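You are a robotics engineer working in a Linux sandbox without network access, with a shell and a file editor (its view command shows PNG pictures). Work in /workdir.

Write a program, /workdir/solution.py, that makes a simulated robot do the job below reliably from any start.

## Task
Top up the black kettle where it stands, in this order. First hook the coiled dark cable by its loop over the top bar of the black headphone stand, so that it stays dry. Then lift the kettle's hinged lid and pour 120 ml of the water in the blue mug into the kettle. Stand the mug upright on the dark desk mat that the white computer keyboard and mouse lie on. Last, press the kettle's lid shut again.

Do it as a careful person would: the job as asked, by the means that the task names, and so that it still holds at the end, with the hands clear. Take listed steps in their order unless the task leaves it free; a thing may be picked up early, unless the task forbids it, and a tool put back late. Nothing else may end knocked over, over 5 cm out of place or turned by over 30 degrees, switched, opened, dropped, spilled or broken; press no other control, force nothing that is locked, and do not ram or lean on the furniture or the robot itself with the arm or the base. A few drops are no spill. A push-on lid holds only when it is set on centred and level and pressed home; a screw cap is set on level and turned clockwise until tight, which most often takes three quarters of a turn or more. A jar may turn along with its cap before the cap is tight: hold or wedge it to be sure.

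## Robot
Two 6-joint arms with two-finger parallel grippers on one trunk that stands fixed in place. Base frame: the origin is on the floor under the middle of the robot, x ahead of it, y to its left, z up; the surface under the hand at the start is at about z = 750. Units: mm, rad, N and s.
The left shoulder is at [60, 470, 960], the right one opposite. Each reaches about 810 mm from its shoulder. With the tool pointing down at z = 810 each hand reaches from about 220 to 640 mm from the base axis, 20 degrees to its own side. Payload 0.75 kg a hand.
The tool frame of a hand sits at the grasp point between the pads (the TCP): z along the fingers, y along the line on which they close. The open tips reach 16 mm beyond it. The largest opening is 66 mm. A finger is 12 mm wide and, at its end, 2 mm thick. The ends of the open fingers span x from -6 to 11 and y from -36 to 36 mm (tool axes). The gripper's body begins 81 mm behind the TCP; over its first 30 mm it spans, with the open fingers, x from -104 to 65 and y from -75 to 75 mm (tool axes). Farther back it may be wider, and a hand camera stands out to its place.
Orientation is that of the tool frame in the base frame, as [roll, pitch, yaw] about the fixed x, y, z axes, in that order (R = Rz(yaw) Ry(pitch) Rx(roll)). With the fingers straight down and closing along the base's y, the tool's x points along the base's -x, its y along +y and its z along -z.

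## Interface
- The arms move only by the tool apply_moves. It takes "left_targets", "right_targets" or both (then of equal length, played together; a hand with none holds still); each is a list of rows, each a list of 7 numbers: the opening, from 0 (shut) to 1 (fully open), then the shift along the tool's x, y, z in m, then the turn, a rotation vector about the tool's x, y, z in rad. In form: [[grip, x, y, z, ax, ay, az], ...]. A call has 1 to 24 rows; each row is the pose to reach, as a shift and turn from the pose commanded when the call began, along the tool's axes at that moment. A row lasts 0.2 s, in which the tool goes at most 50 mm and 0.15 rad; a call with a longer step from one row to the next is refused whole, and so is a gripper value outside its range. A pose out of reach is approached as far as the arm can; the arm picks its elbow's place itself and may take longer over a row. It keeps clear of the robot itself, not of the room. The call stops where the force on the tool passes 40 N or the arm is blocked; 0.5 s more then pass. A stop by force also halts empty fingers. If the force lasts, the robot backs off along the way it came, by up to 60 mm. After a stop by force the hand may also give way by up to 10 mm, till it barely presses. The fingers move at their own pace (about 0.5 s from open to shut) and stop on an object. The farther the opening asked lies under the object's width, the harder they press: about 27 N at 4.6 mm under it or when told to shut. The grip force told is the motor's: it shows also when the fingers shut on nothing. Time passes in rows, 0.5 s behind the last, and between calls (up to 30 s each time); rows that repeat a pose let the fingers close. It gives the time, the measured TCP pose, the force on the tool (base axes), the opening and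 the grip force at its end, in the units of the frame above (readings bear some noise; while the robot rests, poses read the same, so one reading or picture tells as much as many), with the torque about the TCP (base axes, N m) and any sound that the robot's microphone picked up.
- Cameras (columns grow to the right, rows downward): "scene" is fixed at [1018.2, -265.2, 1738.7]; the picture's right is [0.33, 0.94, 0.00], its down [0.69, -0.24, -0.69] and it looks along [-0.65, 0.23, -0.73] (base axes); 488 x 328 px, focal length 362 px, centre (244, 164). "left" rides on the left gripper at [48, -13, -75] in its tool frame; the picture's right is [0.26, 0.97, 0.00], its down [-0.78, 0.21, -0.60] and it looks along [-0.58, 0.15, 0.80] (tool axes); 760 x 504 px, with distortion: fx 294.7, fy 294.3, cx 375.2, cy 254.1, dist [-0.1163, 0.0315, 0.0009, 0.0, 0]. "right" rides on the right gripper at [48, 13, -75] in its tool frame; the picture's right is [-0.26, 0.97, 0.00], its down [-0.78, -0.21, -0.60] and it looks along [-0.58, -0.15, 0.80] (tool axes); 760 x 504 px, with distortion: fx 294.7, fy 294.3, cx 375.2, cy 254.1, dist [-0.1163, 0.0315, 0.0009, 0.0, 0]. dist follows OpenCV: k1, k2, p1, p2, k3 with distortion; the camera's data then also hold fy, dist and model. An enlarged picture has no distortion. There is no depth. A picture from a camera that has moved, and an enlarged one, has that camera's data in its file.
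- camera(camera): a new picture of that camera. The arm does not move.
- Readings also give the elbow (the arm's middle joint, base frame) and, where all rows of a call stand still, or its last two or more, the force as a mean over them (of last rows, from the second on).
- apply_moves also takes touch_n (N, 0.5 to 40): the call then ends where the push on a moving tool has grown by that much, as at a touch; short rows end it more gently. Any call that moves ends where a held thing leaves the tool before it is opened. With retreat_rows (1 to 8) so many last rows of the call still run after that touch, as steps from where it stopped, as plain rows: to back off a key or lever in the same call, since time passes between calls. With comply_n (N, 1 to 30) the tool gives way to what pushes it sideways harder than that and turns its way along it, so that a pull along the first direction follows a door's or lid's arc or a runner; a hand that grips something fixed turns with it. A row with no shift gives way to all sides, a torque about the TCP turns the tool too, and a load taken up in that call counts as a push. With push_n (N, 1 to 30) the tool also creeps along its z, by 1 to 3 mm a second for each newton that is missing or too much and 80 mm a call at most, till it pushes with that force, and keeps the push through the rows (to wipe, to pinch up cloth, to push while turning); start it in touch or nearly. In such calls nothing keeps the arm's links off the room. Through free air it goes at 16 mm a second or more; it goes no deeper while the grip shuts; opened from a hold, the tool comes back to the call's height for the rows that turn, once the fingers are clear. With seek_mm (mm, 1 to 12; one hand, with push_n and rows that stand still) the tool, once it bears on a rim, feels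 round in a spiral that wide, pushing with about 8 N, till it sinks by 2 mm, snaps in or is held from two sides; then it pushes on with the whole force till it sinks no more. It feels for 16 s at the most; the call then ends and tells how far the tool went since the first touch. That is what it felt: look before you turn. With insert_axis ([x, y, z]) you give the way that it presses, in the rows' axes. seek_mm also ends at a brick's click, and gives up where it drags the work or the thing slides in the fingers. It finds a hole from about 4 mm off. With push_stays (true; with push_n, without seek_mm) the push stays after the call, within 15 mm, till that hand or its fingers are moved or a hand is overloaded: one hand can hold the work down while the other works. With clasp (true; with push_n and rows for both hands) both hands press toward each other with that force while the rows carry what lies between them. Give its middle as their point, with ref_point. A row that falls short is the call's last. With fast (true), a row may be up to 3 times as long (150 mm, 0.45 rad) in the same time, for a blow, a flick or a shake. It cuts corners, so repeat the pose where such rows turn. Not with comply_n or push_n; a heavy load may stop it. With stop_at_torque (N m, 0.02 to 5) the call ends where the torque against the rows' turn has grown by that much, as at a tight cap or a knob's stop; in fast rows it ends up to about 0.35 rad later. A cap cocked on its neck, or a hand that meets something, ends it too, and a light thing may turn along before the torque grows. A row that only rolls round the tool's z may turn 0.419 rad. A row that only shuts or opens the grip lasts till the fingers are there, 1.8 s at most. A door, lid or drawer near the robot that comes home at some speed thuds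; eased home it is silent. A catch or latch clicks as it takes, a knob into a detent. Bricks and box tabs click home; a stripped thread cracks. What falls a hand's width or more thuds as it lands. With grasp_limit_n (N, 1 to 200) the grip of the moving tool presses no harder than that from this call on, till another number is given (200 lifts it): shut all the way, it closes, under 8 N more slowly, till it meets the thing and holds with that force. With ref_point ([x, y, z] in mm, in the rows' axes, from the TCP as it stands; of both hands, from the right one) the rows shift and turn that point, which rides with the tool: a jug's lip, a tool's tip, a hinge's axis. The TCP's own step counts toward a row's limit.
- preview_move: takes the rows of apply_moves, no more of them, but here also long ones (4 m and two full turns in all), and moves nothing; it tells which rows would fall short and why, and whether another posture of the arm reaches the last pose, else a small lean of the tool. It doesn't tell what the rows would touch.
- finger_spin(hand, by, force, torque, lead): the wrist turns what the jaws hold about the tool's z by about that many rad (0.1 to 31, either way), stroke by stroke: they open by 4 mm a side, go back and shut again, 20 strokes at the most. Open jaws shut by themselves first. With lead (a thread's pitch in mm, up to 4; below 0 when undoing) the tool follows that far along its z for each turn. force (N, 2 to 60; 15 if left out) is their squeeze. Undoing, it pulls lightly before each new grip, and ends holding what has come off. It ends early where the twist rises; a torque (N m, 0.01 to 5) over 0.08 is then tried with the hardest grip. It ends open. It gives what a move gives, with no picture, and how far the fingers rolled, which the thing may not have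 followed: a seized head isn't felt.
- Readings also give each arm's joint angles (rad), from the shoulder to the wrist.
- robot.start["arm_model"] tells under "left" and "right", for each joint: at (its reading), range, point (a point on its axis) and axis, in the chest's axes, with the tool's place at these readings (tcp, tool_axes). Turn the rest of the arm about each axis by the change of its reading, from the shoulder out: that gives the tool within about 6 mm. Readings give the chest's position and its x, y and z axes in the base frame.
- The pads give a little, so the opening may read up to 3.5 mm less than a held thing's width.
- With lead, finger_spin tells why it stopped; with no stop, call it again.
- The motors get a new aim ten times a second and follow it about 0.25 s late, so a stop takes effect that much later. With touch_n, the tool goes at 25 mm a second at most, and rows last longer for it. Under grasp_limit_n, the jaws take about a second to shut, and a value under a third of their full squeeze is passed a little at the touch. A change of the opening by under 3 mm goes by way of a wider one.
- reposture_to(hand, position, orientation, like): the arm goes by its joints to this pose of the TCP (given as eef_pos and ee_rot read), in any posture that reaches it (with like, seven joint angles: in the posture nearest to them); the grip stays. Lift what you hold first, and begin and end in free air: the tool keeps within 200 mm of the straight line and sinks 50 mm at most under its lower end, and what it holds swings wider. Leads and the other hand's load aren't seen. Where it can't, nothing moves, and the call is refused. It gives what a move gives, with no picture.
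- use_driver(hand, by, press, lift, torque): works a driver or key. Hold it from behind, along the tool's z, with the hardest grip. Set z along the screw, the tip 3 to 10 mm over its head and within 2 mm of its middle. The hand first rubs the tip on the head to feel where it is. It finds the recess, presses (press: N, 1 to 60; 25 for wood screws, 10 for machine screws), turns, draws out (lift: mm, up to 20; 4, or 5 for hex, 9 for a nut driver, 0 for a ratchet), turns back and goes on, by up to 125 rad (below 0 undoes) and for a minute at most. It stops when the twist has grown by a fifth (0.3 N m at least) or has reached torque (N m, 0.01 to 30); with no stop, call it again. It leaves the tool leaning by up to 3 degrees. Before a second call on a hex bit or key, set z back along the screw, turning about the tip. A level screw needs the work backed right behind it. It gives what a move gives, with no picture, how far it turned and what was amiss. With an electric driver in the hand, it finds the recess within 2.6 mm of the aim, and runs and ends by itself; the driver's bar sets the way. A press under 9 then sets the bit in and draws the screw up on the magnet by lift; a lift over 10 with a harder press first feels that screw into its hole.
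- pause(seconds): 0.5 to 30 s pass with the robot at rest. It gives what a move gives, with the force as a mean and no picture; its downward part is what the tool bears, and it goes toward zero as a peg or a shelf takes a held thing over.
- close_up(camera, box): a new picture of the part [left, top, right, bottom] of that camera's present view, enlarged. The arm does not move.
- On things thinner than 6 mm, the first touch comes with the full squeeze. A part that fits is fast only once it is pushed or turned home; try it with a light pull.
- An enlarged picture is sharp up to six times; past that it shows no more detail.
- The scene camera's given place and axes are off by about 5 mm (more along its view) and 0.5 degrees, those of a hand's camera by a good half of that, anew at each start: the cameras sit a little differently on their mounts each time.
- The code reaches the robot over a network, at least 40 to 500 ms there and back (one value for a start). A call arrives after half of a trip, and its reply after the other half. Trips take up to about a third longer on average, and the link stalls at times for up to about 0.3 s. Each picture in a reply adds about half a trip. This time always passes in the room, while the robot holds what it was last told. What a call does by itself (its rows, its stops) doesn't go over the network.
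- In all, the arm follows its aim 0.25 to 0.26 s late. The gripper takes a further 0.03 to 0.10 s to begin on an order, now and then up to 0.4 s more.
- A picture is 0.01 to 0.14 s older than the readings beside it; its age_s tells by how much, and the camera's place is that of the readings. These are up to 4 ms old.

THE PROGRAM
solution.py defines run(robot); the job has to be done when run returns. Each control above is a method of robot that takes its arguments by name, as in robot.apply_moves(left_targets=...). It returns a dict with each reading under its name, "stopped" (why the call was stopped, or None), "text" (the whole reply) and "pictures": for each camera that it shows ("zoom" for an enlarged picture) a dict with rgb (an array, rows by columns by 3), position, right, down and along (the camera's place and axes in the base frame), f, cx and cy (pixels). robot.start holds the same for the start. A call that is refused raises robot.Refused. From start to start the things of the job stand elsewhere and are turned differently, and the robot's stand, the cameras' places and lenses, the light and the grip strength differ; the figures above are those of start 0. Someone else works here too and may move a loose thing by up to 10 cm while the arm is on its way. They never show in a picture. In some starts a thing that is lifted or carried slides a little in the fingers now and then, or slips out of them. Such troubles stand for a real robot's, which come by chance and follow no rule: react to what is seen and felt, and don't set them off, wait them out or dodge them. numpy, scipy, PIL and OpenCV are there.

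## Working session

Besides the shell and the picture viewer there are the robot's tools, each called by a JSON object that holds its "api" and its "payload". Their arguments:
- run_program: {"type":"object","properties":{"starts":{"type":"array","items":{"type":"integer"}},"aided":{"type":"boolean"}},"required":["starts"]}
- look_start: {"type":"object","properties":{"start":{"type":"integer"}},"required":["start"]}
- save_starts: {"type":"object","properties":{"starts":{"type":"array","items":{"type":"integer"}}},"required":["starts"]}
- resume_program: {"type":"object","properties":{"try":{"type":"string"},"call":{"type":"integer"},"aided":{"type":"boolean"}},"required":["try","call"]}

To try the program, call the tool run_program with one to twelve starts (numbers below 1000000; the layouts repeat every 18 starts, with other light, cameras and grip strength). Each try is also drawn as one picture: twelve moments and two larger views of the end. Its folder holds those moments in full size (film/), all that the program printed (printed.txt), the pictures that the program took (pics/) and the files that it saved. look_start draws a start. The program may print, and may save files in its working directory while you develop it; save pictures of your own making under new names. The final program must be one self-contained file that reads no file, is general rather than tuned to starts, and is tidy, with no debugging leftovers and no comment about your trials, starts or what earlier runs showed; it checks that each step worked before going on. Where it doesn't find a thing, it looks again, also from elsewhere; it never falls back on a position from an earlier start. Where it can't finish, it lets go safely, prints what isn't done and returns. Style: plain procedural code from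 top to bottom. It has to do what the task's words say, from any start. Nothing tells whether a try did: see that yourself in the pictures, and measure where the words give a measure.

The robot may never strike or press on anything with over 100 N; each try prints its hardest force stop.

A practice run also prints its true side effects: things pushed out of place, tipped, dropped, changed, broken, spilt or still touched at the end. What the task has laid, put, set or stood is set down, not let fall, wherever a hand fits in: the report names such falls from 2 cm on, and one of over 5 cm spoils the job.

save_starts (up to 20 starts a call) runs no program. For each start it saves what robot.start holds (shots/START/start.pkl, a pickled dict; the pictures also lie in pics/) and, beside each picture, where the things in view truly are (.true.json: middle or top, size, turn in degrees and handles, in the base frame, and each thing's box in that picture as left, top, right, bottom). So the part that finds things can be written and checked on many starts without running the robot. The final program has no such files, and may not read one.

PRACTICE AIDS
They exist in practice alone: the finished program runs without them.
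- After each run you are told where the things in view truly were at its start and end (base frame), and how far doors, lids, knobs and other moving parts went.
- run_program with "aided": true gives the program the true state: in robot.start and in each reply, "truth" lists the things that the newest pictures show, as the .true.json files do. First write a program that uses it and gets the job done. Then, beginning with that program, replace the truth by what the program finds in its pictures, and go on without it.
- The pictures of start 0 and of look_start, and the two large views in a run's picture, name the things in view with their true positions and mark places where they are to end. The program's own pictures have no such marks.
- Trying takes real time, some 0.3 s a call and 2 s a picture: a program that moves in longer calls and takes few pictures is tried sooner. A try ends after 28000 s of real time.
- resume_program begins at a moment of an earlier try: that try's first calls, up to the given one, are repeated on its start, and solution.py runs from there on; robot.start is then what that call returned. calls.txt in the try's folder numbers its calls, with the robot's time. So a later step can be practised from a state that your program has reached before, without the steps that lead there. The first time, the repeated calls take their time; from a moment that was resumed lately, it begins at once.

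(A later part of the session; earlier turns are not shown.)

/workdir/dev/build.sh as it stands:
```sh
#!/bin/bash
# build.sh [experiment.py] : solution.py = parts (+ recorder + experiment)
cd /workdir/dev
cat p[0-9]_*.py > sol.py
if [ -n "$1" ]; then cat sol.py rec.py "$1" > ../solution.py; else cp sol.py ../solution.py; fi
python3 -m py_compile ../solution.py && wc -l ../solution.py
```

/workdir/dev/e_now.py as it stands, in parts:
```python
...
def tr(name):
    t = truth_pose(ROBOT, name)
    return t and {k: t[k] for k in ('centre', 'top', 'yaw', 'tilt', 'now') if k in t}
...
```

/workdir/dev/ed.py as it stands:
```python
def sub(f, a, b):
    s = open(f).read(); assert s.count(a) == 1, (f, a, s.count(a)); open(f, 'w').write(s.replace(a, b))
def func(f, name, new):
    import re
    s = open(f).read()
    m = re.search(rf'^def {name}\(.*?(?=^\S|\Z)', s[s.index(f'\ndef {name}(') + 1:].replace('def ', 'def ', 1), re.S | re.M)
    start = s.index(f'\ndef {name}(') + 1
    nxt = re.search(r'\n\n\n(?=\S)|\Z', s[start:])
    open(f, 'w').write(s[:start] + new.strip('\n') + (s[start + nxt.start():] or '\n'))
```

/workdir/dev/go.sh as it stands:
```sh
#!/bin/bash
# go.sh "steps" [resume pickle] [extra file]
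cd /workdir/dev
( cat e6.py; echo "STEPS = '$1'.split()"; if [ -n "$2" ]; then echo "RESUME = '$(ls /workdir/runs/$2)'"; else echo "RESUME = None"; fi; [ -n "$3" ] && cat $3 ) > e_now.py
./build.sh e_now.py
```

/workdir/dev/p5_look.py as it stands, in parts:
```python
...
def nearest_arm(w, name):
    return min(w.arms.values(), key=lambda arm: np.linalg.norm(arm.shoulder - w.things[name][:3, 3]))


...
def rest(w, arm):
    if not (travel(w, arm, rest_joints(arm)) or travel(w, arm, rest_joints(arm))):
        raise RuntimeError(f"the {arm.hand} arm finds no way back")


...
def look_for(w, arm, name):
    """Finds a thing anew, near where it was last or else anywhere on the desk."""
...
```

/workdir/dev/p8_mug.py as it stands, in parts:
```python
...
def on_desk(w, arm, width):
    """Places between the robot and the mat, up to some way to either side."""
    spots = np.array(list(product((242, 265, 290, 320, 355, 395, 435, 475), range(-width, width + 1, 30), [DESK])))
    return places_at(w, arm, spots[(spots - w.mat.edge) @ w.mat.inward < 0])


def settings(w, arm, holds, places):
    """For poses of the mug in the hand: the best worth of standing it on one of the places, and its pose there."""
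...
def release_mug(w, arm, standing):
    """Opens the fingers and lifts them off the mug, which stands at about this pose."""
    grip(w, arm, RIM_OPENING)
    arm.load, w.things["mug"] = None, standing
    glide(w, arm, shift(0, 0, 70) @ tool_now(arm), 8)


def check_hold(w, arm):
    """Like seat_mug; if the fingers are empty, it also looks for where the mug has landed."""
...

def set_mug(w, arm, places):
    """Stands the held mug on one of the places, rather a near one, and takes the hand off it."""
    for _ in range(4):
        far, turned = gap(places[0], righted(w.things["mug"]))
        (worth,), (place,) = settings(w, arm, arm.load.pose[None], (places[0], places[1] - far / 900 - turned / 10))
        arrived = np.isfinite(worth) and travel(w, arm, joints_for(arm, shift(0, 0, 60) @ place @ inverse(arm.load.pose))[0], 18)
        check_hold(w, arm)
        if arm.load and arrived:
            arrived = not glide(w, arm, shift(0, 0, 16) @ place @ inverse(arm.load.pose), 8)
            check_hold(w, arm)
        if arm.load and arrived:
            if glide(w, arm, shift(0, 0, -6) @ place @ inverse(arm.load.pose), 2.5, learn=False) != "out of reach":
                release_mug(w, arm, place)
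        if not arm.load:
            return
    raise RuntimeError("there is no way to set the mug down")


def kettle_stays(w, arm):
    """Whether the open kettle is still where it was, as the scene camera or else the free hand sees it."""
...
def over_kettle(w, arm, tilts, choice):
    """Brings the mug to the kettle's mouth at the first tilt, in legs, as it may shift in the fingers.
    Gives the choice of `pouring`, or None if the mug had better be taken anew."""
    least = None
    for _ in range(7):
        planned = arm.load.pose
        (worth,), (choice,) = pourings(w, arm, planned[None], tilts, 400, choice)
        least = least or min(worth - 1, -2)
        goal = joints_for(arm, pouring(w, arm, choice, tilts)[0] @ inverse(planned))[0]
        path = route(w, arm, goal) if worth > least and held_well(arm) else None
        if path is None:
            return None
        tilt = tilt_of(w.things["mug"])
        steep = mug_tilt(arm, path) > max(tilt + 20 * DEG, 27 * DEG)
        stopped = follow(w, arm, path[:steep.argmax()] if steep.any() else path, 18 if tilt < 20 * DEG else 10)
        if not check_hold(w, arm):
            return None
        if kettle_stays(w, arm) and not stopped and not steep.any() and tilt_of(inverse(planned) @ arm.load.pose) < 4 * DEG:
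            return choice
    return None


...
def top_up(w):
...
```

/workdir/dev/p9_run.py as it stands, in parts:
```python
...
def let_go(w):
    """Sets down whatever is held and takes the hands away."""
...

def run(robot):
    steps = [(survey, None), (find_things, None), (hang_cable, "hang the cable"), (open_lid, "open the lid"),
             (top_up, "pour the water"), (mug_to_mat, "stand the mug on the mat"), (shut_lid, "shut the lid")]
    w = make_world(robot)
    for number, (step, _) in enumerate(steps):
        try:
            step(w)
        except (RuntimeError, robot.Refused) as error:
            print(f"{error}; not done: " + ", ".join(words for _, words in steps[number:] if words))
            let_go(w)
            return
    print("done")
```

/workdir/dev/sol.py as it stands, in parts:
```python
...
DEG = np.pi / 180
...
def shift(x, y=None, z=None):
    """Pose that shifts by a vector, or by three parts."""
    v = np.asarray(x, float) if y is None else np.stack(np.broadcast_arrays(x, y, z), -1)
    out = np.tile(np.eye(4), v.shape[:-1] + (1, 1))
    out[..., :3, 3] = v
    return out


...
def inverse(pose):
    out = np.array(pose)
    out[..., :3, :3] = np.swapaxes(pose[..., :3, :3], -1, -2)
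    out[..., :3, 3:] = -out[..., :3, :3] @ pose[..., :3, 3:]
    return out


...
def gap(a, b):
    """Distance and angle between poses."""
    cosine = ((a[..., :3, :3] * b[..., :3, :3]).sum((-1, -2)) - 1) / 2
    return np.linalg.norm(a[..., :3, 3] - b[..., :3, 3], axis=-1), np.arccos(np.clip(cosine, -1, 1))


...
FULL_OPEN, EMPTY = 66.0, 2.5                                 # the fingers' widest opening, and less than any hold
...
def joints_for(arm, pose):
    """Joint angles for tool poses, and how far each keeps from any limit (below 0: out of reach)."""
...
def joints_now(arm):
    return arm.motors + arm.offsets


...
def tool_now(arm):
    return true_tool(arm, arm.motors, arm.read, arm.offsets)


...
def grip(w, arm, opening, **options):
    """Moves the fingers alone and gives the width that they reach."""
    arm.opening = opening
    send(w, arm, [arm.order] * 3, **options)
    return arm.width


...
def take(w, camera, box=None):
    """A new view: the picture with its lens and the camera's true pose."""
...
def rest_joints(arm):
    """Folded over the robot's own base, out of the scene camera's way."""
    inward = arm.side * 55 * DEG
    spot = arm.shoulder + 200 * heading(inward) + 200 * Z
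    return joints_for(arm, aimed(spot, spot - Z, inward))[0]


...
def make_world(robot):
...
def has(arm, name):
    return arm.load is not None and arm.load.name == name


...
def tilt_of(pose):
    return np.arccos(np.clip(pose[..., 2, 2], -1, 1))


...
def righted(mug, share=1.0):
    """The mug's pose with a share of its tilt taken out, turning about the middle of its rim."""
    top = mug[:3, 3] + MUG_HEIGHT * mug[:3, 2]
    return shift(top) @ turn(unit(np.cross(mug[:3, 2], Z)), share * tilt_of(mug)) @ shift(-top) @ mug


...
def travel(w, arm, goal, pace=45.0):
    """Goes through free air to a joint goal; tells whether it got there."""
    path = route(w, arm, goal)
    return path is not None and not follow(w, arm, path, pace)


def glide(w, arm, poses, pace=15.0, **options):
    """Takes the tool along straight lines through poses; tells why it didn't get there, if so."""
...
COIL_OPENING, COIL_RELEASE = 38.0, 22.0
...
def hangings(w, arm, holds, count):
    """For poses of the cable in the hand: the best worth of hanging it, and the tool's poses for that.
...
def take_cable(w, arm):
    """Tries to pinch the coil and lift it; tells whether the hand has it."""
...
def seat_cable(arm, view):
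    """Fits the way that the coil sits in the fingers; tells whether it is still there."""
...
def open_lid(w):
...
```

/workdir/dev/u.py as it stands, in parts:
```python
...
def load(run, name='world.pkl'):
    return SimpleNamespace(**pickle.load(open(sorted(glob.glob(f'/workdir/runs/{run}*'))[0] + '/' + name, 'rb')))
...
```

```bash
cd /workdir/dev; cat p6_cable.py p7_lid.py
```

```text
# ---------------------------------------------------------------- the cable

COIL_OPENING, COIL_RELEASE = 38.0, 22.0
THREAD = np.array([(98, 0, 288), (82, 0, 281), (66, 0, 272), (52, 0, 264), (38, 0, 261), (26, 0, 257),
                   (24, 0, 251)], float)


def cable_grasps():
    """Tool poses in the cable's axes with one finger inside the coil and the tips just over the desk."""
    around, tilt, flip = grid(np.arange(45, 316, 15), (-42, -35, -25, -12, 0, 12, 25, 35, 42), (0, 180))
    poses = (shift(COIL * heading(around)) @ turn(Z, around - np.pi / 2) @ turn(Y, np.pi + tilt) @ turn(Z, flip)
             @ shift(-1.5, 0, -11))
    lowest = placed(poses, np.array([[-5.0, 0, 16], [8, 0, 16]]))[..., 2].min(-1)
    return shift(0, 0, 1.0 - lowest) @ poses


def threadings(stand):
    """Rows of the cable's poses that take its loop over the tip of the bar, and the cost of each row."""
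    face, spin, lean, skew = grid((-90, 90), np.arange(0, 360, 20), (0, 12, 24), (-24, -12, 0, 12, 24))
    facing = turn(Z, skew) @ turn(Y, face - lean) @ turn(Z, spin) @ shift(0, 0, -COIL_Z)
    askew = np.hypot(lean - 12 * DEG, skew) / (30 * DEG)
    return stand @ shift(THREAD) @ facing[:, None], -0.5 * askew ** 2 - 0.1 * (1 + facing[:, 2, 0]) ** 2


def hangings(w, arm, holds, count):
    """For poses of the cable in the hand: the best worth of hanging it, and the tool's poses for that.
    A coil that is held at its top would stay on the finger."""
    rows, liking = threadings(w.things["stand"])
    tools = inverse(holds)
    poses = rows @ (shift(4 * unit(tools[:, :3, 3] * [1, 1, 0])) @ tools)[:, None, None]
    leave = poses[:, :, -1:] @ shift(0, 0, np.array([-15.0, -35, -60]))
    q, room = joint_path(arm, np.concatenate([poses, leave], 2))
    on_top = np.maximum(poses[:, :, -1, 2, 3] - rows[:, -1, 2, 3], 0) / COIL
    worth = liking + ease(room, 15 * DEG) - on_top ** 2
    best = np.full(len(holds), -np.inf), np.zeros((len(holds), len(THREAD), 4, 4))
    for k, hold in enumerate(holds):
        tried = ranked(worth[k], count)
        if len(tried):
            way, load = q[k, tried], SimpleNamespace(name="cable", pose=hold)
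            opened = carried(tool_at(arm, way[:, len(THREAD) - 1:]), finger_balls(COIL_RELEASE))
            total = (worth[k, tried] + ease(clearance(w, arm, way, touched=["stand"], load=load).min(-1) - 5, 20)
                     + ease(clearance(w, arm, way[:, :len(THREAD) - 1], 12, load=load).min(-1) - 1, 10)
                     + ease(room_left(w, arm, opened, ["cable"]).min(-1), 12))
            best[0][k], best[1][k] = total.max(), poses[k, tried[total.argmax()]]
    return best


def plan_cable(w, arm):
    """The grasp, in the cable's axes, that is best for both taking it up and hanging it."""
    grasps = cable_grasps()
    q, room = joint_path(arm, shift(0, 0, np.array([0.0, 30, 70])) @ w.things["cable"] @ grasps[:, None])
    fingers = carried(tool_at(arm, q), finger_balls(COIL_OPENING))
    worth = (ease(room, 12 * DEG) + ease(room_left(w, arm, arm_balls(arm, q)).min(-1) - 4, 20)
             + ease(room_left(w, arm, fingers, ["cable", "desk"]).min(-1) - 3, 15))
    tried = ranked(worth, 150)
    if not len(tried):
        return None
    total = worth[tried] + hangings(w, arm, inverse(grasps[tried]), 40)[0]
    return grasps[tried[total.argmax()]] if np.isfinite(total.max()) else None


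def take_cable(w, arm):
    """Tries to pinch the coil and lift it; tells whether the hand has it."""
    grasp = plan_cable(w, arm)
    if grasp is None:
        return False
    arm.opening = COIL_OPENING
    if not close_in(w, arm, "cable", shift(0, 0, np.array([75.0, 28, -1])) @ grasp):
        return False
    hold = inverse(tool_now(arm)) @ w.things["cable"]
    if not 3 < grip(w, arm, 0) < 18:
        grip(w, arm, COIL_OPENING)
    glide(w, arm, shift(0, 0, 70) @ tool_now(arm), 12)
    if 3 < arm.width < 18:
        arm.load = SimpleNamespace(name="cable", pose=hold)
    return arm.load is not None


def seat_cable(arm, view):
    """Fits the way that the coil sits in the fingers; tells whether it is still there."""
    def moved(x):
        return view.tool @ shift(x[3:]) @ twist(np.r_[x[:3], 0, 0, 0]) @ arm.load.pose
    if arm.width < 3:
        return False
    view = SimpleNamespace(**{**vars(view), "screen": view.screen[:0]})
    pose = moved(fit_outline([view], lambda x: [(CABLE, moved(x))], [0.08, 0.15, 0.12, 3, 1.5, 3], (5, 3, 2)))
    if support([view], [(CABLE, pose)], (), 1.5) > 0.27:
        arm.load.pose = inverse(view.tool) @ pose
    return True


def thread_cable(w, arm):
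    """Tries to take the loop over the bar and let it go there; tells whether it got that far."""
    seat_cable(arm, take(w, arm.hand))
    worth, poses = hangings(w, arm, arm.load.pose[None], 400)
    if not np.isfinite(worth[0]):
        return False
    loops = inverse(w.things["stand"]) @ poses[0] @ arm.load.pose
    if not travel(w, arm, joints_for(arm, poses[0, 0])[0], 30):
        return False
    for ahead in (loops[:2], loops[2:]):
        view, before = take(w, arm.hand), tool_now(arm)
        if not seat_cable(arm, view) or not confirm(w, "stand", view):
            return False
        way = w.things["stand"] @ ahead @ inverse(arm.load.pose)
        if glide(w, arm, way, 8) or gap(tool_now(arm), way[-1])[0] > 10 or arm.width < 3:
            glide(w, arm, np.concatenate([way[-2::-1], [before]]), 8, learn=False)
            return False
    grip(w, arm, COIL_RELEASE)
    arm.load = None
    del w.things["cable"]
    glide(w, arm, tool_now(arm) @ shift(0, 0, -60), 8)
    return True


def hanging_support(w, view):
    """How well a view shows the cable's loop around the bar, hanging in the likeliest way that isn't edge on."""
    def hung(x):
        return (w.things["stand"] @ shift(x[0], 0, BAR) @ turn(Z, x[1]) @ turn(X, x[2])
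                @ shift(0, 0, x[4] + BAR_RADIUS + COIL_HALF - COIL) @ turn(Y, x[3] + np.pi / 2))
    guesses = [np.array([along, swing * DEG, rock * DEG, 0, 0])
               for along, swing, rock in product(range(-22, 60, 6), range(-36, 37, 18), range(-40, 41, 20))]
    guesses = [x for x in guesses if abs(unit(view.pose[:3, 3] - hung(x)[:3, 3]) @ hung(x)[:3, 2]) > 0.45]
    guesses.sort(key=lambda x: -support([view], [(LOOP, hung(x))], (), 3))
    fits = [guess + fit_outline([view], lambda x: [(LOOP, hung(guess + x))], [5, 0.2, 0.2, 0.15, 2], (4, 3, 2))
            for guess in guesses[:5]]
    return max([support([view], [(LOOP, hung(x))], (), 1.5) for x in fits], default=0.0)


def cable_hangs(w, arm):
    """Looks at the bar, from more than one side if need be."""
    for sides in ((-25, -12, 0, 12, 25), (-45, -30, 135, 150), (30, 45, 210, 225), (0, 165, 180, 195)):
        stand = w.things["stand"]
        bearings = np.arctan2(stand[1, 0], stand[0, 0]) / DEG + np.array(sides)
        view = watch(w, arm, (stand @ shift(20, 0, BAR - 25))[:3, 3], 130, (0, 15, 30, 45), bearings)
        if view and not confirm(w, "stand", view):
            look_for(w, arm, "stand")
        if view and hanging_support(w, view) > 0.37:
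            return True
    return False


def hang_cable(w):
    arm = nearest_arm(w, "stand")
    for _ in range(6):
        if arm.load or take_cable(w, arm):
            if thread_cable(w, arm):
                if cable_hangs(w, arm):
                    return rest(w, arm)
                w.things["cable"] = shift(w.things["stand"][:3, 3])
            elif arm.width > 3:
                look_for(w, arm, "stand")
                continue
        arm.load = None
        look_for(w, arm, "cable")
    raise RuntimeError("the cable doesn't get onto the bar")


# ---------------------------------------------------------------- the lid

KNOB_OPENING, LID_WIDE = 48.0, 70 * DEG


def swings(w, arm, first, last):
    """The best way to take the knob from one angle of the lid to another: its worth and (around, tilt, tilt at the end)."""
    around, tilt, slip = grid(np.arange(0, 360, 15), np.arange(-60, 61, 12), np.arange(-60, 61, 15))
    keep = np.abs(tilt + slip) < 65 * DEG
    choices = np.column_stack([around, tilt, tilt + slip])[keep]
    angles = np.linspace(first, last, 6)
    poses = knob_poses(w.things["kettle"], choices, angles)
    back = shift(0, 0, np.array([-25.0, -50]))
    q, room = joint_path(arm, np.concatenate([poses[:, :1] @ back[::-1], poses, poses[:, -1:] @ back], 1))
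    askew = np.abs(np.sin(choices[:, 0]))
    worth = ease(room, 15 * DEG) - 0.25 * askew ** 2 - 0.3 * (choices[:, 1:] ** 2).sum(1) - 0.2 * slip[keep] ** 2
    tried = ranked(worth, 150)
    if not len(tried):
        return -np.inf, None
    total, known = worth[tried], w.lid
    for column, w.lid in enumerate(np.r_[first, first, angles, last, last]):
        total = (total + ease(clearance(w, arm, q[tried, column], KNOB_OPENING, touched=["lid"]) - 3, 15) / 4)
    w.lid = known
    return total.max(), choices[tried[total.argmax()]]


def knob_poses(kettle, choices, angles):
    """Tool poses that hold the knob at each angle of the lid, while it swivels between the pads."""
    share = (angles - angles[0]) / (angles[-1] - angles[0])
    tilt = choices[..., 1:2] + (choices[..., 2:] - choices[..., 1:2]) * share
    return lid_pose(kettle, angles) @ shift(KNOB) @ turn(Z, choices[..., :1]) @ turn(Y, np.pi + tilt) @ shift(-1.5, 0, -3)


def see_lid(w, arm):
    """Looks at the kettle from above and finds its place and the angle of its lid."""
    for attempt in range(3):
        view = watch(w, arm, w.things["kettle"][:3, 3] + (RIM + 30) * Z, 150 + 30 * attempt, (35, 50, 65))
        if view and fit_kettle(w, view):
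            return
        look_for(w, arm, "kettle")
    raise RuntimeError("the kettle's lid can't be seen")


def lid_support(view, kettle, angle):
    """A lid that is nearly shut counts only as far as its knob shows, as its edge is much like the kettle's rim."""
    whole, knob = (support([view], [(shape, lid_pose(kettle, angle))], [(KETTLE, kettle)], 2) for shape in (LID, LID_KNOB))
    return whole if angle > 20 * DEG else min(whole, 2 * knob)


def fit_kettle(w, view):
    """Fits the kettle's place and the angle of its lid to a view, if it shows them; in doubt the lid is as it was."""
    def parts(x):
        kettle = shift(x[:3]) @ body @ turn(Z, x[3])
        return [(KETTLE, kettle), (LID, lid_pose(kettle, angle + x[4]))]
    body, angle, blockers = w.things["kettle"], w.lid, blockers_for(w, "kettle")
    body = parts(fit_outline([view], lambda x: parts(x)[:1], [8, 8, 2, 0.1, 0.1], (7, 4, 2.5), blockers))[0][1]
    angle = max(np.arange(0, 86, 2) * DEG, key=lambda a: lid_support(view, body, a) + 0.15 * np.exp(-((a - w.lid) / 0.3) ** 2))
    x = fit_outline([view], parts, [4, 4, 2, 0.05, 0.05], (4, 2.5, 1.5), blockers)
    if support([view], parts(x), blockers, 1.5) < SURE - 0.05:
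        return False
    w.things["kettle"], w.lid = parts(x)[0][1], angle + x[4]
    return True


def swing_lid(w, last):
    """Tries to take the lid by its knob to an angle, and lets go; gives the arm, with the tool's pose at the knob if it got there."""
    plans = {hand: swings(w, arm, w.lid, last) for hand, arm in w.arms.items()}
    arm = w.arms[max(plans, key=lambda hand: plans[hand][0])]
    worth, choice = plans[arm.hand]
    if not np.isfinite(worth):
        raise RuntimeError("neither arm can work the kettle's lid")
    rest(w, other_arm(w, arm))
    poses = knob_poses(np.eye(4), choice, np.linspace(w.lid, last, 12))
    arm.opening = KNOB_OPENING
    if close_in(w, arm, "kettle", poses[0] @ shift(0, 0, np.array([-75.0, -35, 0]))):
        if 15 < grip(w, arm, 0, grasp_limit_n=10) < 29 and not glide(w, arm, w.things["kettle"] @ poses[1:], 8, learn=False):
            w.lid = last
        grip(w, arm, KNOB_OPENING, grasp_limit_n=200)
        glide(w, arm, tool_now(arm) @ shift(0, 0, -50), 10)
    return arm


def open_lid(w):
    for _ in range(4):
        arm = swing_lid(w, LID_OPEN - 2 * DEG)
        see_lid(w, arm)
        if w.lid > LID_WIDE:
            return rest(w, arm)
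    raise RuntimeError("the kettle's lid doesn't open")


def press_lid(w, arm):
    """Presses the knob straight down with the shut fingertips."""
    tilt, around = grid((0, 12, 24), np.arange(0, 360, 15))
    tips = shift(KNOB + 3 * Z) @ turn(Z, around) @ turn(Y, np.pi + tilt) @ shift(-1.5, 0, -16)
    stages = shift(0, 0, np.array([50.0, 15, 2])) @ tips[:, None]
    q, room = joint_path(arm, w.things["kettle"] @ stages)
    worth = ease(room, 25 * DEG) + ease(clearance(w, arm, q, 0, touched=["lid"]).min(-1) - 3, 15) - 2 * tilt ** 2
    arm.opening = 0
    for k in ranked(worth - 0.1 * np.abs(q[:, 0] - joints_now(arm)).max(-1), 1):
        if close_in(w, arm, "kettle", stages[k]):
            over = tool_now(arm)
            glide(w, arm, shift(0, 0, -10) @ over, 2, learn=False)
            glide(w, arm, shift(0, 0, 50) @ over, 10)


def shut_lid(w):
    for _ in range(4):
        arm = swing_lid(w, 0.0) if w.lid > 8 * DEG else nearest_arm(w, "kettle")
        if w.lid <= 8 * DEG:
            press_lid(w, arm)
        see_lid(w, arm)
        if w.lid < 3.5 * DEG:
            return rest(w, arm)
    raise RuntimeError("the kettle's lid doesn't shut")
```

```bash
cd /workdir/dev; cat > x.py <<'E'
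from ed import *
func('p8_mug.py', 'set_mug', '''def set_mug(w, arm, places):
    """Stands the held mug on one of the places, rather a near one, and takes the hand off it."""
    for _ in range(4):
        planned = arm.load.pose
        far, turned = gap(places[0], righted(w.things["mug"]))
        (worth,), (place,) = settings(w, arm, planned[None], (places[0], places[1] - far / 900 - turned / 10))
        arrived = np.isfinite(worth) and travel(w, arm, joints_for(arm, shift(0, 0, 60) @ place @ inverse(planned))[0], 18)
        for height, pace in ((16, 8), (-6, 2.5)):
            check_hold(w, arm)
            if not arm.load:
                return
            if not arrived or gap(planned, arm.load.pose)[1] > 25 * DEG:
                break
            stopped = glide(w, arm, shift(0, 0, height) @ place @ inverse(arm.load.pose), pace, learn=height > 0)
            if height < 0 and stopped != "out of reach":
                return release_mug(w, arm, place)
            arrived = not stopped
    raise RuntimeError("there is no way to set the mug down")
''')
sub('p8_mug.py', '''        if kettle_stays(w, arm) and not stopped and not steep.any() and tilt_of(inverse(planned) @ arm.load.pose) < 4 * DEG:
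            return choice
''', '''        as_planned = tilt_of(inverse(planned) @ arm.load.pose) < 4 * DEG and gap(planned, arm.load.pose)[1] < 13 * DEG
        if kettle_stays(w, arm) and as_planned and not stopped and not steep.any():
            return choice
''')
func('p9_run.py', 'let_go', '''def let_go(w, arm):
    """Sets down whatever the hand holds and takes it away."""
    if has(arm, "mug") and arm.width > EMPTY:
        set_mug(w, arm, on_desk(w, arm, 420))
    elif has(arm, "cable") and arm.width > EMPTY:
        lying = w.things["cable"] @ inverse(arm.load.pose)
        if not travel(w, arm, joints_for(arm, shift(0, 0, 70) @ lying)[0], 30) or glide(w, arm, shift(0, 0, 2) @ lying, 8):
            raise RuntimeError("there is no way to lay the cable down")
    arm.load = None
    if arm.opening == 0 and arm.width > EMPTY:
        grip(w, arm, COIL_OPENING)
        glide(w, arm, tool_now(arm) @ shift(0, 0, -50))
    rest(w, arm)
''')
func('p9_run.py', 'run', '''def run(robot):
    steps = [(survey, None), (find_things, None), (hang_cable, "hang the cable"), (open_lid, "open the lid"),
             (top_up, "pour the water"), (mug_to_mat, "stand the mug on the mat"), (shut_lid, "shut the lid")]
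    w = make_world(robot)
    for number, (step, _) in enumerate(steps):
        try:
            step(w)
        except Exception as error:
            print(f"{error}; not done: " + ", ".join(words for _, words in steps[number:] if words))
            break
    else:
        print("done")
    for arm in w.arms.values():
        try:
            let_go(w, arm)
        except Exception as error:
            print(f"the {arm.hand} hand stays where it is: {error}")
''')
sub('p5_look.py', '''    if not (travel(w, arm, rest_joints(arm)) or travel(w, arm, rest_joints(arm))):
''', '''    if np.abs(joints_now(arm) - rest_joints(arm)).max() < 4 * DEG:
        return
    if not (travel(w, arm, rest_joints(arm)) or travel(w, arm, rest_joints(arm))):
''')
E
python x.py; cat > probe10.py <<'E'

def probe(w):
    def both():
        for arm in w.arms.values(): let_go(w, arm)
        print('LET GO', tr('cable'), tr('mug'))
    arm = nearest_arm(w, 'stand')
    print('took', take_cable(w, arm))
    seat_cable(arm, take(w, arm.hand))
    worth, poses = hangings(w, arm, arm.load.pose[None], 400)
    travel(w, arm, joints_for(arm, poses[0, 0])[0], 30)
    both(); look_for(w, arm, 'cable'); rest(w, arm)
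    open_lid(w)
    def broken(w, arm, tilts, water, goal):
        over_kettle(w, arm, tilts, None); raise RuntimeError('test')
    globals()['pour'] = broken
    try: top_up(w)
    except RuntimeError as e: print(e)
    both()
E
./go.sh "survey find_things probe" "" probe10.py
```

```text
2114 ../solution.py
```

{"api": "run_program", "payload": {"starts": [56,61], "aided": true}}

```text
start 56: the program ran to its end; ended at 332 s after 126 calls; force stops 0; side effects: none; picture: runs/036_start56/film.png
truly, at the start (base frame, mm): coiled cable middle [328.0, -362.0, 757.0], turned 87.0 degrees; headphone stand top [476.0, -439.0, 1020.0], turned -171.0 degrees; kettle lid middle [367.0, -39.0, 949.0], turned to -0.0 degrees (shut 0.0, open 82.0); mug middle [363.0, 172.0, 797.0], turned 88.0 degrees; kettle middle [379.0, -64.0, 848.0], turned -64.0 degrees; desk mat middle [716.0, 255.0, 751.0], turned -91.0 degrees; kettle switch middle [303.0, -129.0, 772.0], turned to -0.0 degrees (shut 0.0, open 14.0)
truly, at the end (base frame, mm): coiled cable middle [323.0, -365.0, 757.0], turned 110.0 degrees; headphone stand top [476.0, -439.0, 1020.0], turned -171.0 degrees; kettle lid middle [389.0, -84.0, 1006.0], turned to 81.8 degrees (shut 0.0, open 82.0); mug middle [400.0, 130.0, 797.0], turned 101.0 degrees; kettle middle [379.0, -65.0, 848.0], turned -64.0 degrees; desk mat middle [716.0, 255.0, 751.0], turned -91.0 degrees; kettle switch middle [302.0, -129.0, 772.0], turned to 0.0 degrees (shut 0.0, open 14.0)
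truly, parts that move: kettle lid turns from 0 (shut) to 82 (open) degrees: -0 at the start, -0 to 81.8 on the way, 81.8 at the end; kettle switch turns from 0 (shut) to 14 (open) degrees: -0 at the start, -0 to -0 on the way, 0 at the end; arrow down key slides from 0 (shut) to 2 (open) mm: -0 at the start, -0 to -0 on the way, -0 at the end; arrow left key slides from 0 (shut) to 2 (open) mm: -0 at the start, -0 to -0 on the way, -0 at the end; arrow right key slides from 0 (shut) to 2 (open) mm: -0 at the start, -0 to -0 on the way, -0 at the end; right ctrl key slides from 0 (shut) to 2 (open) mm: -0 at the start, -0 to -0 on the way, -0 at the end; number pad zero key slides from 0 (shut) to 2 (open) mm: -0 at the start, -0 to -0 on the way, -0 at the end; menu key slides from 0 (shut) to 2 (open) mm: -0 at the start, -0 to -0 on the way, -0 at the end

start 61: the program ran to its end; ended at 324 s after 121 calls; force stops 0; side effects: none; picture: runs/036_start61/film.png
truly, at the start (base frame, mm): coiled cable middle [337.0, -213.0, 757.0], turned -49.0 degrees; headphone stand top [473.0, -252.0, 1021.0], turned -90.0 degrees; kettle lid middle [440.0, 0.0, 949.0], turned to -0.0 degrees (shut 0.0, open 82.0); mug middle [332.0, 223.0, 797.0], turned 0.0 degrees; kettle middle [412.0, 4.0, 848.0], turned 174.0 degrees; desk mat middle [716.0, 355.0, 751.0], turned -91.0 degrees; kettle switch middle [399.0, 102.0, 772.0], turned to -0.0 degrees (shut 0.0, open 14.0); headphone stand middle [485.0, -251.0, 891.0], turned -90.0 degrees
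truly, at the end (base frame, mm): coiled cable middle [335.0, -218.0, 757.0], turned -54.0 degrees; headphone stand top [473.0, -252.0, 1021.0], turned -90.0 degrees; kettle lid middle [390.0, 6.0, 1006.0], turned to 82.0 degrees (shut 0.0, open 82.0); mug middle [444.0, 194.0, 797.0], turned 58.0 degrees; kettle middle [412.0, 4.0, 848.0], turned 174.0 degrees; desk mat middle [716.0, 355.0, 751.0], turned -91.0 degrees
truly, parts that move: kettle lid turns from 0 (shut) to 82 (open) degrees: -0 at the start, -0 to 82 on the way, 82 at the end; kettle switch turns from 0 (shut) to 14 (open) degrees: -0 at the start, -0 to -0 on the way, 0 at the end; number pad comma key slides from 0 (shut) to 2 (open) mm: -0 at the start, -0 to -0 on the way, -0 at the end; number pad point key slides from 0 (shut) to 2 (open) mm: -0 at the start, -0 to -0 on the way, -0 at the end; number pad ok key slides from 0 (shut) to 2 (open) mm: -0 at the start, -0 to -0 on the way, -0 at the end; mouse button slides from 0 (shut) to 1 (open) mm: -0 at the start, -0 to -0 on the way, -0 at the end; number pad three key slides from 0 (shut) to 2 (open) mm: -0 at the start, -0 to -0 on the way, -0 at the end; number pad zero key slides from 0 (shut) to 2 (open) mm: -0 at the start, -0 to -0 on the way, -0 at the end
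```

```bash
cd /workdir/dev; rm -f mugviews.pkl; ./go.sh "survey find_things hang_cable open_lid top_up mug_to_mat shut_lid" ""
```

```text
2096 ../solution.py
```

{"api": "run_program", "payload": {"starts": [72,73,74,75,76,77,78,79,80], "aided": true}}

```text
start 72: the program ran to its end; ended at 523 s after 236 calls; force stops 0; side effects: mug blue is still touched; picture: runs/037_start72/film.png
truly, at the start (base frame, mm): coiled cable middle [379.0, -242.0, 757.0], turned -179.0 degrees; headphone stand top [398.0, -406.0, 1020.0], turned -55.0 degrees; kettle lid middle [433.0, -68.0, 949.0], turned to -0.0 degrees (shut 0.0, open 82.0); mug middle [370.0, 230.0, 797.0], turned -116.0 degrees; kettle middle [426.0, -41.0, 848.0], turned 105.0 degrees; desk mat middle [716.0, 305.0, 751.0], turned -91.0 degrees; headphone stand middle [405.0, -401.0, 890.0], turned -55.0 degrees
truly, at the end (base frame, mm): coiled cable middle [380.0, -422.0, 977.0], turned -64.0 degrees; headphone stand top [398.0, -406.0, 1020.0], turned -55.0 degrees; kettle lid middle [420.0, -20.0, 1006.0], turned to 81.9 degrees (shut 0.0, open 82.0); mug middle [323.0, 75.0, 836.0], turned -55.0 degrees; kettle middle [426.0, -40.0, 848.0], turned 104.0 degrees; desk mat middle [716.0, 305.0, 751.0], turned -91.0 degrees; kettle switch middle [514.0, 7.0, 772.0], turned to 0.0 degrees (shut 0.0, open 14.0)
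truly, parts that move: kettle lid turns from 0 (shut) to 82 (open) degrees: -0 at the start, -0 to 82 on the way, 81.9 at the end; kettle switch turns from 0 (shut) to 14 (open) degrees: -0 at the start, -0 to -0 on the way, 0 at the end; number pad comma key slides from 0 (shut) to 2 (open) mm: -0 at the start, -0 to -0 on the way, -0 at the end; number pad point key slides from 0 (shut) to 2 (open) mm: -0 at the start, -0 to -0 on the way, -0 at the end; mouse button slides from 0 (shut) to 1 (open) mm: -0 at the start, -0 to -0 on the way, -0 at the end; arrow down key slides from 0 (shut) to 2 (open) mm: -0 at the start, -0 to -0 on the way, -0 at the end; arrow right key slides from 0 (shut) to 2 (open) mm: -0 at the start, -0 to -0 on the way, -0 at the end; arrow left key slides from 0 (shut) to 2 (open) mm: -0 at the start, -0 to -0 on the way, -0 at the end
poured 120 ml
    raise RuntimeError("there is no way to set the mug down")
RuntimeError: there is no way to set the mug down

start 73: the program ran to its end; ended at 487 s after 186 calls; force stops 0; side effects: spilled 10 ml or g; something was spilt; picture: runs/037_start73/film.png
truly, at the start (base frame, mm): coiled cable middle [267.0, -280.0, 757.0], turned -126.0 degrees; headphone stand top [432.0, -458.0, 1020.0], turned -176.0 degrees; kettle lid middle [421.0, -94.0, 949.0], turned to -0.0 degrees (shut 0.0, open 82.0); mug middle [399.0, 215.0, 797.0], turned 38.0 degrees; kettle middle [420.0, -122.0, 848.0], turned -90.0 degrees; desk mat middle [666.0, 255.0, 751.0], turned -91.0 degrees; kettle switch middle [323.0, -146.0, 772.0], turned to -0.0 degrees (shut 0.0, open 14.0)
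truly, at the end (base frame, mm): coiled cable middle [433.0, -444.0, 976.0], turned 29.0 degrees; headphone stand top [432.0, -458.0, 1020.0], turned -176.0 degrees; kettle lid middle [420.0, -93.0, 949.0], turned to -0.0 degrees (shut 0.0, open 82.0); mug middle [572.0, 259.0, 800.0], turned 115.0 degrees; kettle middle [420.0, -121.0, 848.0], turned -89.0 degrees; desk mat middle [666.0, 255.0, 751.0], turned -91.0 degrees
truly, parts that move: kettle lid turns from 0 (shut) to 82 (open) degrees: -0 at the start, -0 to 81.8 on the way, -0 at the end; kettle switch turns from 0 (shut) to 14 (open) degrees: -0 at the start, -0 to -0 on the way, 0 at the end; space key slides from 0 (shut) to 2 (open) mm: -0 at the start, -0 to -0 on the way, -0 at the end; right alt key slides from 0 (shut) to 2 (open) mm: -0 at the start, -0 to -0 on the way, -0 at the end; alt key slides from 0 (shut) to 2 (open) mm: -0 at the start, -0 to -0 on the way, -0 at the end; fn key slides from 0 (shut) to 2 (open) mm: -0 at the start, -0 to -0 on the way, -0 at the end; number pad comma key slides from 0 (shut) to 2 (open) mm: -0 at the start, -0 to -0 on the way, -0 at the end; mouse wheel turns from 0 (shut) to 360 (open) degrees: 0 at the start, 0 to 0 on the way, 0 at the end
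poured 123 ml

start 74: the program ran to its end; ended at 386 s after 164 calls; force stops 1, the hardest at 40 N; side effects: none; picture: runs/037_start74/film.png
truly, at the start (base frame, mm): coiled cable middle [328.0, -362.0, 757.0], turned 87.0 degrees; headphone stand top [476.0, -439.0, 1020.0], turned -171.0 degrees; kettle lid middle [367.0, -39.0, 949.0], turned to -0.0 degrees (shut 0.0, open 82.0); mug middle [363.0, 172.0, 797.0], turned 88.0 degrees; kettle middle [379.0, -64.0, 848.0], turned -64.0 degrees; desk mat middle [716.0, 255.0, 751.0], turned -91.0 degrees; kettle switch middle [303.0, -129.0, 772.0], turned to -0.0 degrees (shut 0.0, open 14.0); headphone stand middle [477.0, -448.0, 890.0], turned -171.0 degrees
truly, at the end (base frame, mm): coiled cable middle [480.0, -426.0, 978.0], turned 3.0 degrees; headphone stand top [476.0, -439.0, 1020.0], turned -171.0 degrees; kettle lid middle [368.0, -40.0, 949.0], turned to -0.0 degrees (shut 0.0, open 82.0); mug middle [636.0, 266.0, 800.0], turned 62.0 degrees; kettle middle [380.0, -65.0, 848.0], turned -63.0 degrees; desk mat middle [716.0, 255.0, 751.0], turned -91.0 degrees
truly, parts that move: kettle lid turns from 0 (shut) to 82 (open) degrees: -0 at the start, -0 to 81.9 on the way, -0 at the end; kettle switch turns from 0 (shut) to 14 (open) degrees: -0 at the start, -0 to -0 on the way, 0 at the end; arrow down key slides from 0 (shut) to 2 (open) mm: -0 at the start, -0 to -0 on the way, -0 at the end; arrow left key slides from 0 (shut) to 2 (open) mm: -0 at the start, -0 to -0 on the way, -0 at the end; arrow right key slides from 0 (shut) to 2 (open) mm: -0 at the start, -0 to -0 on the way, -0 at the end; right ctrl key slides from 0 (shut) to 2 (open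) mm: -0 at the start, -0 to -0 on the way, -0 at the end; number pad zero key slides from 0 (shut) to 2 (open) mm: -0 at the start, -0 to -0 on the way, -0 at the end; menu key slides from 0 (shut) to 2 (open) mm: -0 at the start, -0 to -0 on the way, -0 at the end
poured 121 ml

start 75: the program ran to its end; ended at 380 s after 154 calls; force stops 0; side effects: none; picture: runs/037_start75/film.png
truly, at the start (base frame, mm): coiled cable middle [382.0, -229.0, 757.0], turned 4.0 degrees; headphone stand top [468.0, -373.0, 1020.0], turned -177.0 degrees; kettle lid middle [384.0, -22.0, 949.0], turned to -0.0 degrees (shut 0.0, open 82.0); mug middle [439.0, 202.0, 797.0], turned 62.0 degrees; kettle middle [412.0, -23.0, 848.0], turned -2.0 degrees; desk mat middle [716.0, 305.0, 751.0], turned -91.0 degrees; kettle switch middle [433.0, -120.0, 772.0], turned to -0.0 degrees (shut 0.0, open 14.0); headphone stand middle [468.0, -382.0, 890.0], turned -177.0 degrees
truly, at the end (base frame, mm): coiled cable middle [472.0, -366.0, 977.0], turned 11.0 degrees; headphone stand top [468.0, -373.0, 1020.0], turned -177.0 degrees; kettle lid middle [383.0, -22.0, 949.0], turned to -0.0 degrees (shut 0.0, open 82.0); mug middle [615.0, 366.0, 800.0], turned 140.0 degrees; kettle middle [411.0, -23.0, 848.0], turned -1.0 degrees; desk mat middle [716.0, 305.0, 751.0], turned -91.0 degrees
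truly, parts that move: kettle lid turns from 0 (shut) to 82 (open) degrees: -0 at the start, -0 to 74.7 on the way, -0 at the end; kettle switch turns from 0 (shut) to 14 (open) degrees: -0 at the start, -0 to -0 on the way, 0 at the end; number pad comma key slides from 0 (shut) to 2 (open) mm: -0 at the start, -0 to -0 on the way, -0 at the end; number pad point key slides from 0 (shut) to 2 (open) mm: -0 at the start, -0 to -0 on the way, -0 at the end; mouse wheel turns from 0 (shut) to 360 (open) degrees: 0 at the start, 0 to 0 on the way, 0 at the end; number pad ok key slides from 0 (shut) to 2 (open) mm: -0 at the start, -0 to -0 on the way, -0 at the end; mouse button slides from 0 (shut) to 1 (open) mm: -0 at the start, -0 to -0 on the way, -0 at the end; number pad zero key slides from 0 (shut) to 2 (open) mm: -0 at the start, -0 to -0 on the way, -0 at the end
poured 124 ml

start 76: the program ran to its end; ended at 460 s after 165 calls; force stops 0; side effects: none; picture: runs/037_start76/film.png
truly, at the start (base frame, mm): coiled cable middle [263.0, -118.0, 757.0], turned -168.0 degrees; headphone stand top [314.0, -391.0, 1020.0], turned -152.0 degrees; kettle lid middle [421.0, -44.0, 949.0], turned to -0.0 degrees (shut 0.0, open 82.0); mug middle [332.0, 288.0, 797.0], turned -88.0 degrees; kettle middle [420.0, -72.0, 848.0], turned -90.0 degrees; desk mat middle [666.0, 305.0, 751.0], turned -91.0 degrees; kettle switch middle [323.0, -96.0, 772.0], turned to -0.0 degrees (shut 0.0, open 14.0); headphone stand middle [318.0, -399.0, 890.0], turned -152.0 degrees
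truly, at the end (base frame, mm): coiled cable middle [313.0, -394.0, 976.0], turned -122.0 degrees; headphone stand top [314.0, -391.0, 1020.0], turned -152.0 degrees; kettle lid middle [420.0, -45.0, 949.0], turned to -0.0 degrees (shut 0.0, open 82.0); mug middle [575.0, 282.0, 800.0], turned 100.0 degrees; kettle middle [420.0, -73.0, 848.0], turned -90.0 degrees; desk mat middle [666.0, 305.0, 751.0], turned -91.0 degrees; headphone stand middle [318.0, -398.0, 890.0], turned -152.0 degrees
truly, parts that move: kettle lid turns from 0 (shut) to 82 (open) degrees: -0 at the start, -0 to 82 on the way, -0 at the end; kettle switch turns from 0 (shut) to 14 (open) degrees: -0 at the start, -0 to -0 on the way, 0 at the end; right alt key slides from 0 (shut) to 2 (open) mm: -0 at the start, -0 to -0 on the way, -0 at the end; menu key slides from 0 (shut) to 2 (open) mm: -0 at the start, -0 to -0 on the way, -0 at the end; space key slides from 0 (shut) to 2 (open) mm: -0 at the start, -0 to -0 on the way, -0 at the end; right ctrl key slides from 0 (shut) to 2 (open) mm: -0 at the start, -0 to -0 on the way, -0 at the end; number pad comma key slides from 0 (shut) to 2 (open) mm: -0 at the start, -0 to -0 on the way, -0 at the end; mouse wheel turns from 0 (shut) to 360 (open) degrees: -0 at the start, -0 to -0 on the way, -0 at the end
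poured 119 ml

start 77: the program ran to its end; ended at 438 s after 155 calls; force stops 0; side effects: none; picture: runs/037_start77/film.png
truly, at the start (base frame, mm): coiled cable middle [287.0, -229.0, 757.0], turned -72.0 degrees; headphone stand top [452.0, -302.0, 1020.0], turned 178.0 degrees; kettle lid middle [412.0, 6.0, 949.0], turned to -0.0 degrees (shut 0.0, open 82.0); mug middle [374.0, 180.0, 797.0], turned -38.0 degrees; kettle middle [384.0, 8.0, 848.0], turned 177.0 degrees; desk mat middle [716.0, 355.0, 751.0], turned -91.0 degrees; kettle switch middle [364.0, 105.0, 772.0], turned to -0.0 degrees (shut 0.0, open 14.0); headphone stand middle [452.0, -311.0, 890.0], turned 178.0 degrees
truly, at the end (base frame, mm): coiled cable middle [458.0, -298.0, 977.0], turned 10.0 degrees; headphone stand top [452.0, -302.0, 1020.0], turned 178.0 degrees; kettle lid middle [412.0, 7.0, 949.0], turned to -0.0 degrees (shut 0.0, open 82.0); mug middle [634.0, 303.0, 800.0], turned 63.0 degrees; kettle middle [384.0, 9.0, 848.0], turned 178.0 degrees; desk mat middle [716.0, 355.0, 751.0], turned -91.0 degrees
truly, parts that move: kettle lid turns from 0 (shut) to 82 (open) degrees: -0 at the start, -0 to 82 on the way, -0 at the end; kettle switch turns from 0 (shut) to 14 (open) degrees: -0 at the start, -0 to -0 on the way, 0 at the end; number pad comma key slides from 0 (shut) to 2 (open) mm: -0 at the start, -0 to -0 on the way, -0 at the end; number pad point key slides from 0 (shut) to 2 (open) mm: -0 at the start, -0 to -0 on the way, -0 at the end; mouse wheel turns from 0 (shut) to 360 (open) degrees: 0 at the start, 0 to 0 on the way, 0 at the end; number pad ok key slides from 0 (shut) to 2 (open) mm: -0 at the start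, -0 to -0 on the way, -0 at the end; mouse button slides from 0 (shut) to 1 (open) mm: -0 at the start, -0 to -0 on the way, -0 at the end; number pad zero key slides from 0 (shut) to 2 (open) mm: -0 at the start, -0 to -0 on the way, -0 at the end
poured 120 ml

start 78: the program ran to its end; ended at 645 s after 214 calls; force stops 0; side effects: none; picture: runs/037_start78/film.png
truly, at the start (base frame, mm): coiled cable middle [291.0, -177.0, 757.0], turned -141.0 degrees; headphone stand top [423.0, -202.0, 1021.0], turned -90.0 degrees; kettle lid middle [372.0, 9.0, 949.0], turned to -0.0 degrees (shut 0.0, open 82.0); mug middle [343.0, 403.0, 797.0], turned 94.0 degrees; kettle middle [344.0, 4.0, 848.0], turned -169.0 degrees; desk mat middle [666.0, 405.0, 751.0], turned -91.0 degrees; kettle switch middle [302.0, 94.0, 772.0], turned to -0.0 degrees (shut 0.0, open 14.0); headphone stand middle [435.0, -201.0, 891.0], turned -90.0 degrees
truly, at the end (base frame, mm): coiled cable middle [419.0, -198.0, 978.0], turned 78.0 degrees; headphone stand top [423.0, -202.0, 1021.0], turned -90.0 degrees; kettle lid middle [371.0, 9.0, 949.0], turned to -0.0 degrees (shut 0.0, open 82.0); mug middle [571.0, 263.0, 800.0], turned 102.0 degrees; kettle middle [344.0, 4.0, 848.0], turned -168.0 degrees; desk mat middle [666.0, 405.0, 751.0], turned -91.0 degrees
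truly, parts that move: kettle lid turns from 0 (shut) to 82 (open) degrees: -0 at the start, -0 to 82 on the way, -0 at the end; kettle switch turns from 0 (shut) to 14 (open) degrees: -0 at the start, -0 to -0 on the way, 0 at the end; arrow down key slides from 0 (shut) to 2 (open) mm: -0 at the start, -0 to -0 on the way, -0 at the end; right ctrl key slides from 0 (shut) to 2 (open) mm: -0 at the start, -0 to -0 on the way, -0 at the end; arrow right key slides from 0 (shut) to 2 (open) mm: -0 at the start, -0 to -0 on the way, -0 at the end; menu key slides from 0 (shut) to 2 (open) mm: -0 at the start, -0 to -0 on the way, -0 at the end; number pad zero key slides from 0 (shut) to 2 (open) mm: -0 at the start, -0 to -0 on the way, -0 at the end; right alt key slides from 0 (shut) to 2 (open) mm: -0 at the start, -0 to -0 on the way, -0 at the end
poured 119 ml

start 79: the program ran to its end; ended at 438 s after 174 calls; force stops 0; side effects: none; picture: runs/037_start79/film.png
truly, at the start (base frame, mm): coiled cable middle [337.0, -213.0, 757.0], turned -50.0 degrees; headphone stand top [473.0, -252.0, 1021.0], turned -90.0 degrees; kettle lid middle [440.0, 0.0, 949.0], turned to -0.0 degrees (shut 0.0, open 82.0); mug middle [332.0, 223.0, 797.0], turned 0.0 degrees; kettle middle [412.0, 3.0, 848.0], turned 174.0 degrees; desk mat middle [716.0, 355.0, 751.0], turned -91.0 degrees; kettle switch middle [399.0, 102.0, 772.0], turned to -0.0 degrees (shut 0.0, open 14.0); headphone stand middle [485.0, -251.0, 891.0], turned -90.0 degrees
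truly, at the end (base frame, mm): coiled cable middle [476.0, -249.0, 977.0], turned 52.0 degrees; headphone stand top [473.0, -252.0, 1021.0], turned -90.0 degrees; kettle lid middle [439.0, 2.0, 949.0], turned to -0.0 degrees (shut 0.0, open 82.0); mug middle [612.0, 295.0, 800.0], turned 143.0 degrees; kettle middle [412.0, 5.0, 848.0], turned 175.0 degrees; desk mat middle [716.0, 355.0, 751.0], turned -91.0 degrees
truly, parts that move: kettle lid turns from 0 (shut) to 82 (open) degrees: -0 at the start, -0 to 82 on the way, -0 at the end; kettle switch turns from 0 (shut) to 14 (open) degrees: -0 at the start, -0 to -0 on the way, 0 at the end; number pad comma key slides from 0 (shut) to 2 (open) mm: -0 at the start, -0 to -0 on the way, -0 at the end; number pad point key slides from 0 (shut) to 2 (open) mm: -0 at the start, -0 to -0 on the way, -0 at the end; number pad ok key slides from 0 (shut) to 2 (open) mm: -0 at the start, -0 to -0 on the way, -0 at the end; mouse button slides from 0 (shut) to 1 (open) mm: -0 at the start, -0 to -0 on the way, -0 at the end; number pad three key slides from 0 (shut) to 2 (open) mm: -0 at the start, -0 to -0 on the way, -0 at the end; number pad zero key slides from 0 (shut) to 2 (open) mm: -0 at the start, -0 to -0 on the way, -0 at the end
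poured 119 ml

start 80: the program ran to its end; ended at 386 s after 148 calls; force stops 0; side effects: none; picture: runs/037_start80/film.png
truly, at the start (base frame, mm): coiled cable middle [295.0, -203.0, 757.0], turned 74.0 degrees; headphone stand top [373.0, -392.0, 1020.0], turned 34.0 degrees; kettle lid middle [471.0, -43.0, 949.0], turned to -0.0 degrees (shut 0.0, open 82.0); mug middle [426.0, 149.0, 797.0], turned -131.0 degrees; kettle middle [470.0, -71.0, 848.0], turned -90.0 degrees; desk mat middle [716.0, 305.0, 751.0], turned -91.0 degrees; headphone stand middle [368.0, -385.0, 890.0], turned 34.0 degrees; kettle switch middle [373.0, -95.0, 772.0], turned to -0.0 degrees (shut 0.0, open 14.0)
truly, at the end (base frame, mm): coiled cable middle [378.0, -404.0, 977.0], turned -135.0 degrees; headphone stand top [373.0, -392.0, 1020.0], turned 34.0 degrees; kettle lid middle [470.0, -43.0, 949.0], turned to -0.0 degrees (shut 0.0, open 82.0); mug middle [611.0, 306.0, 800.0], turned -178.0 degrees; kettle middle [469.0, -71.0, 848.0], turned -90.0 degrees; desk mat middle [716.0, 305.0, 751.0], turned -91.0 degrees; headphone stand middle [368.0, -385.0, 890.0], turned 34.0 degrees
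truly, parts that move: kettle lid turns from 0 (shut) to 82 (open) degrees: -0 at the start, -0 to 81.8 on the way, -0 at the end; kettle switch turns from 0 (shut) to 14 (open) degrees: -0 at the start, -0 to -0 on the way, 0 at the end; number pad comma key slides from 0 (shut) to 2 (open) mm: -0 at the start, -0 to -0 on the way, -0 at the end; mouse wheel turns from 0 (shut) to 360 (open) degrees: 0 at the start, 0 to 0 on the way, 0 at the end; mouse button slides from 0 (shut) to 1 (open) mm: -0 at the start, -0 to -0 on the way, -0 at the end; number pad ok key slides from 0 (shut) to 2 (open) mm: -0 at the start, -0 to -0 on the way, -0 at the end; number pad zero key slides from 0 (shut) to 2 (open) mm: -0 at the start, -0 to -0 on the way, -0 at the end; number pad minus key slides from 0 (shut) to 2 (open) mm: -0 at the start, -0 to -0 on the way, -0 at the end
poured 123 ml
```

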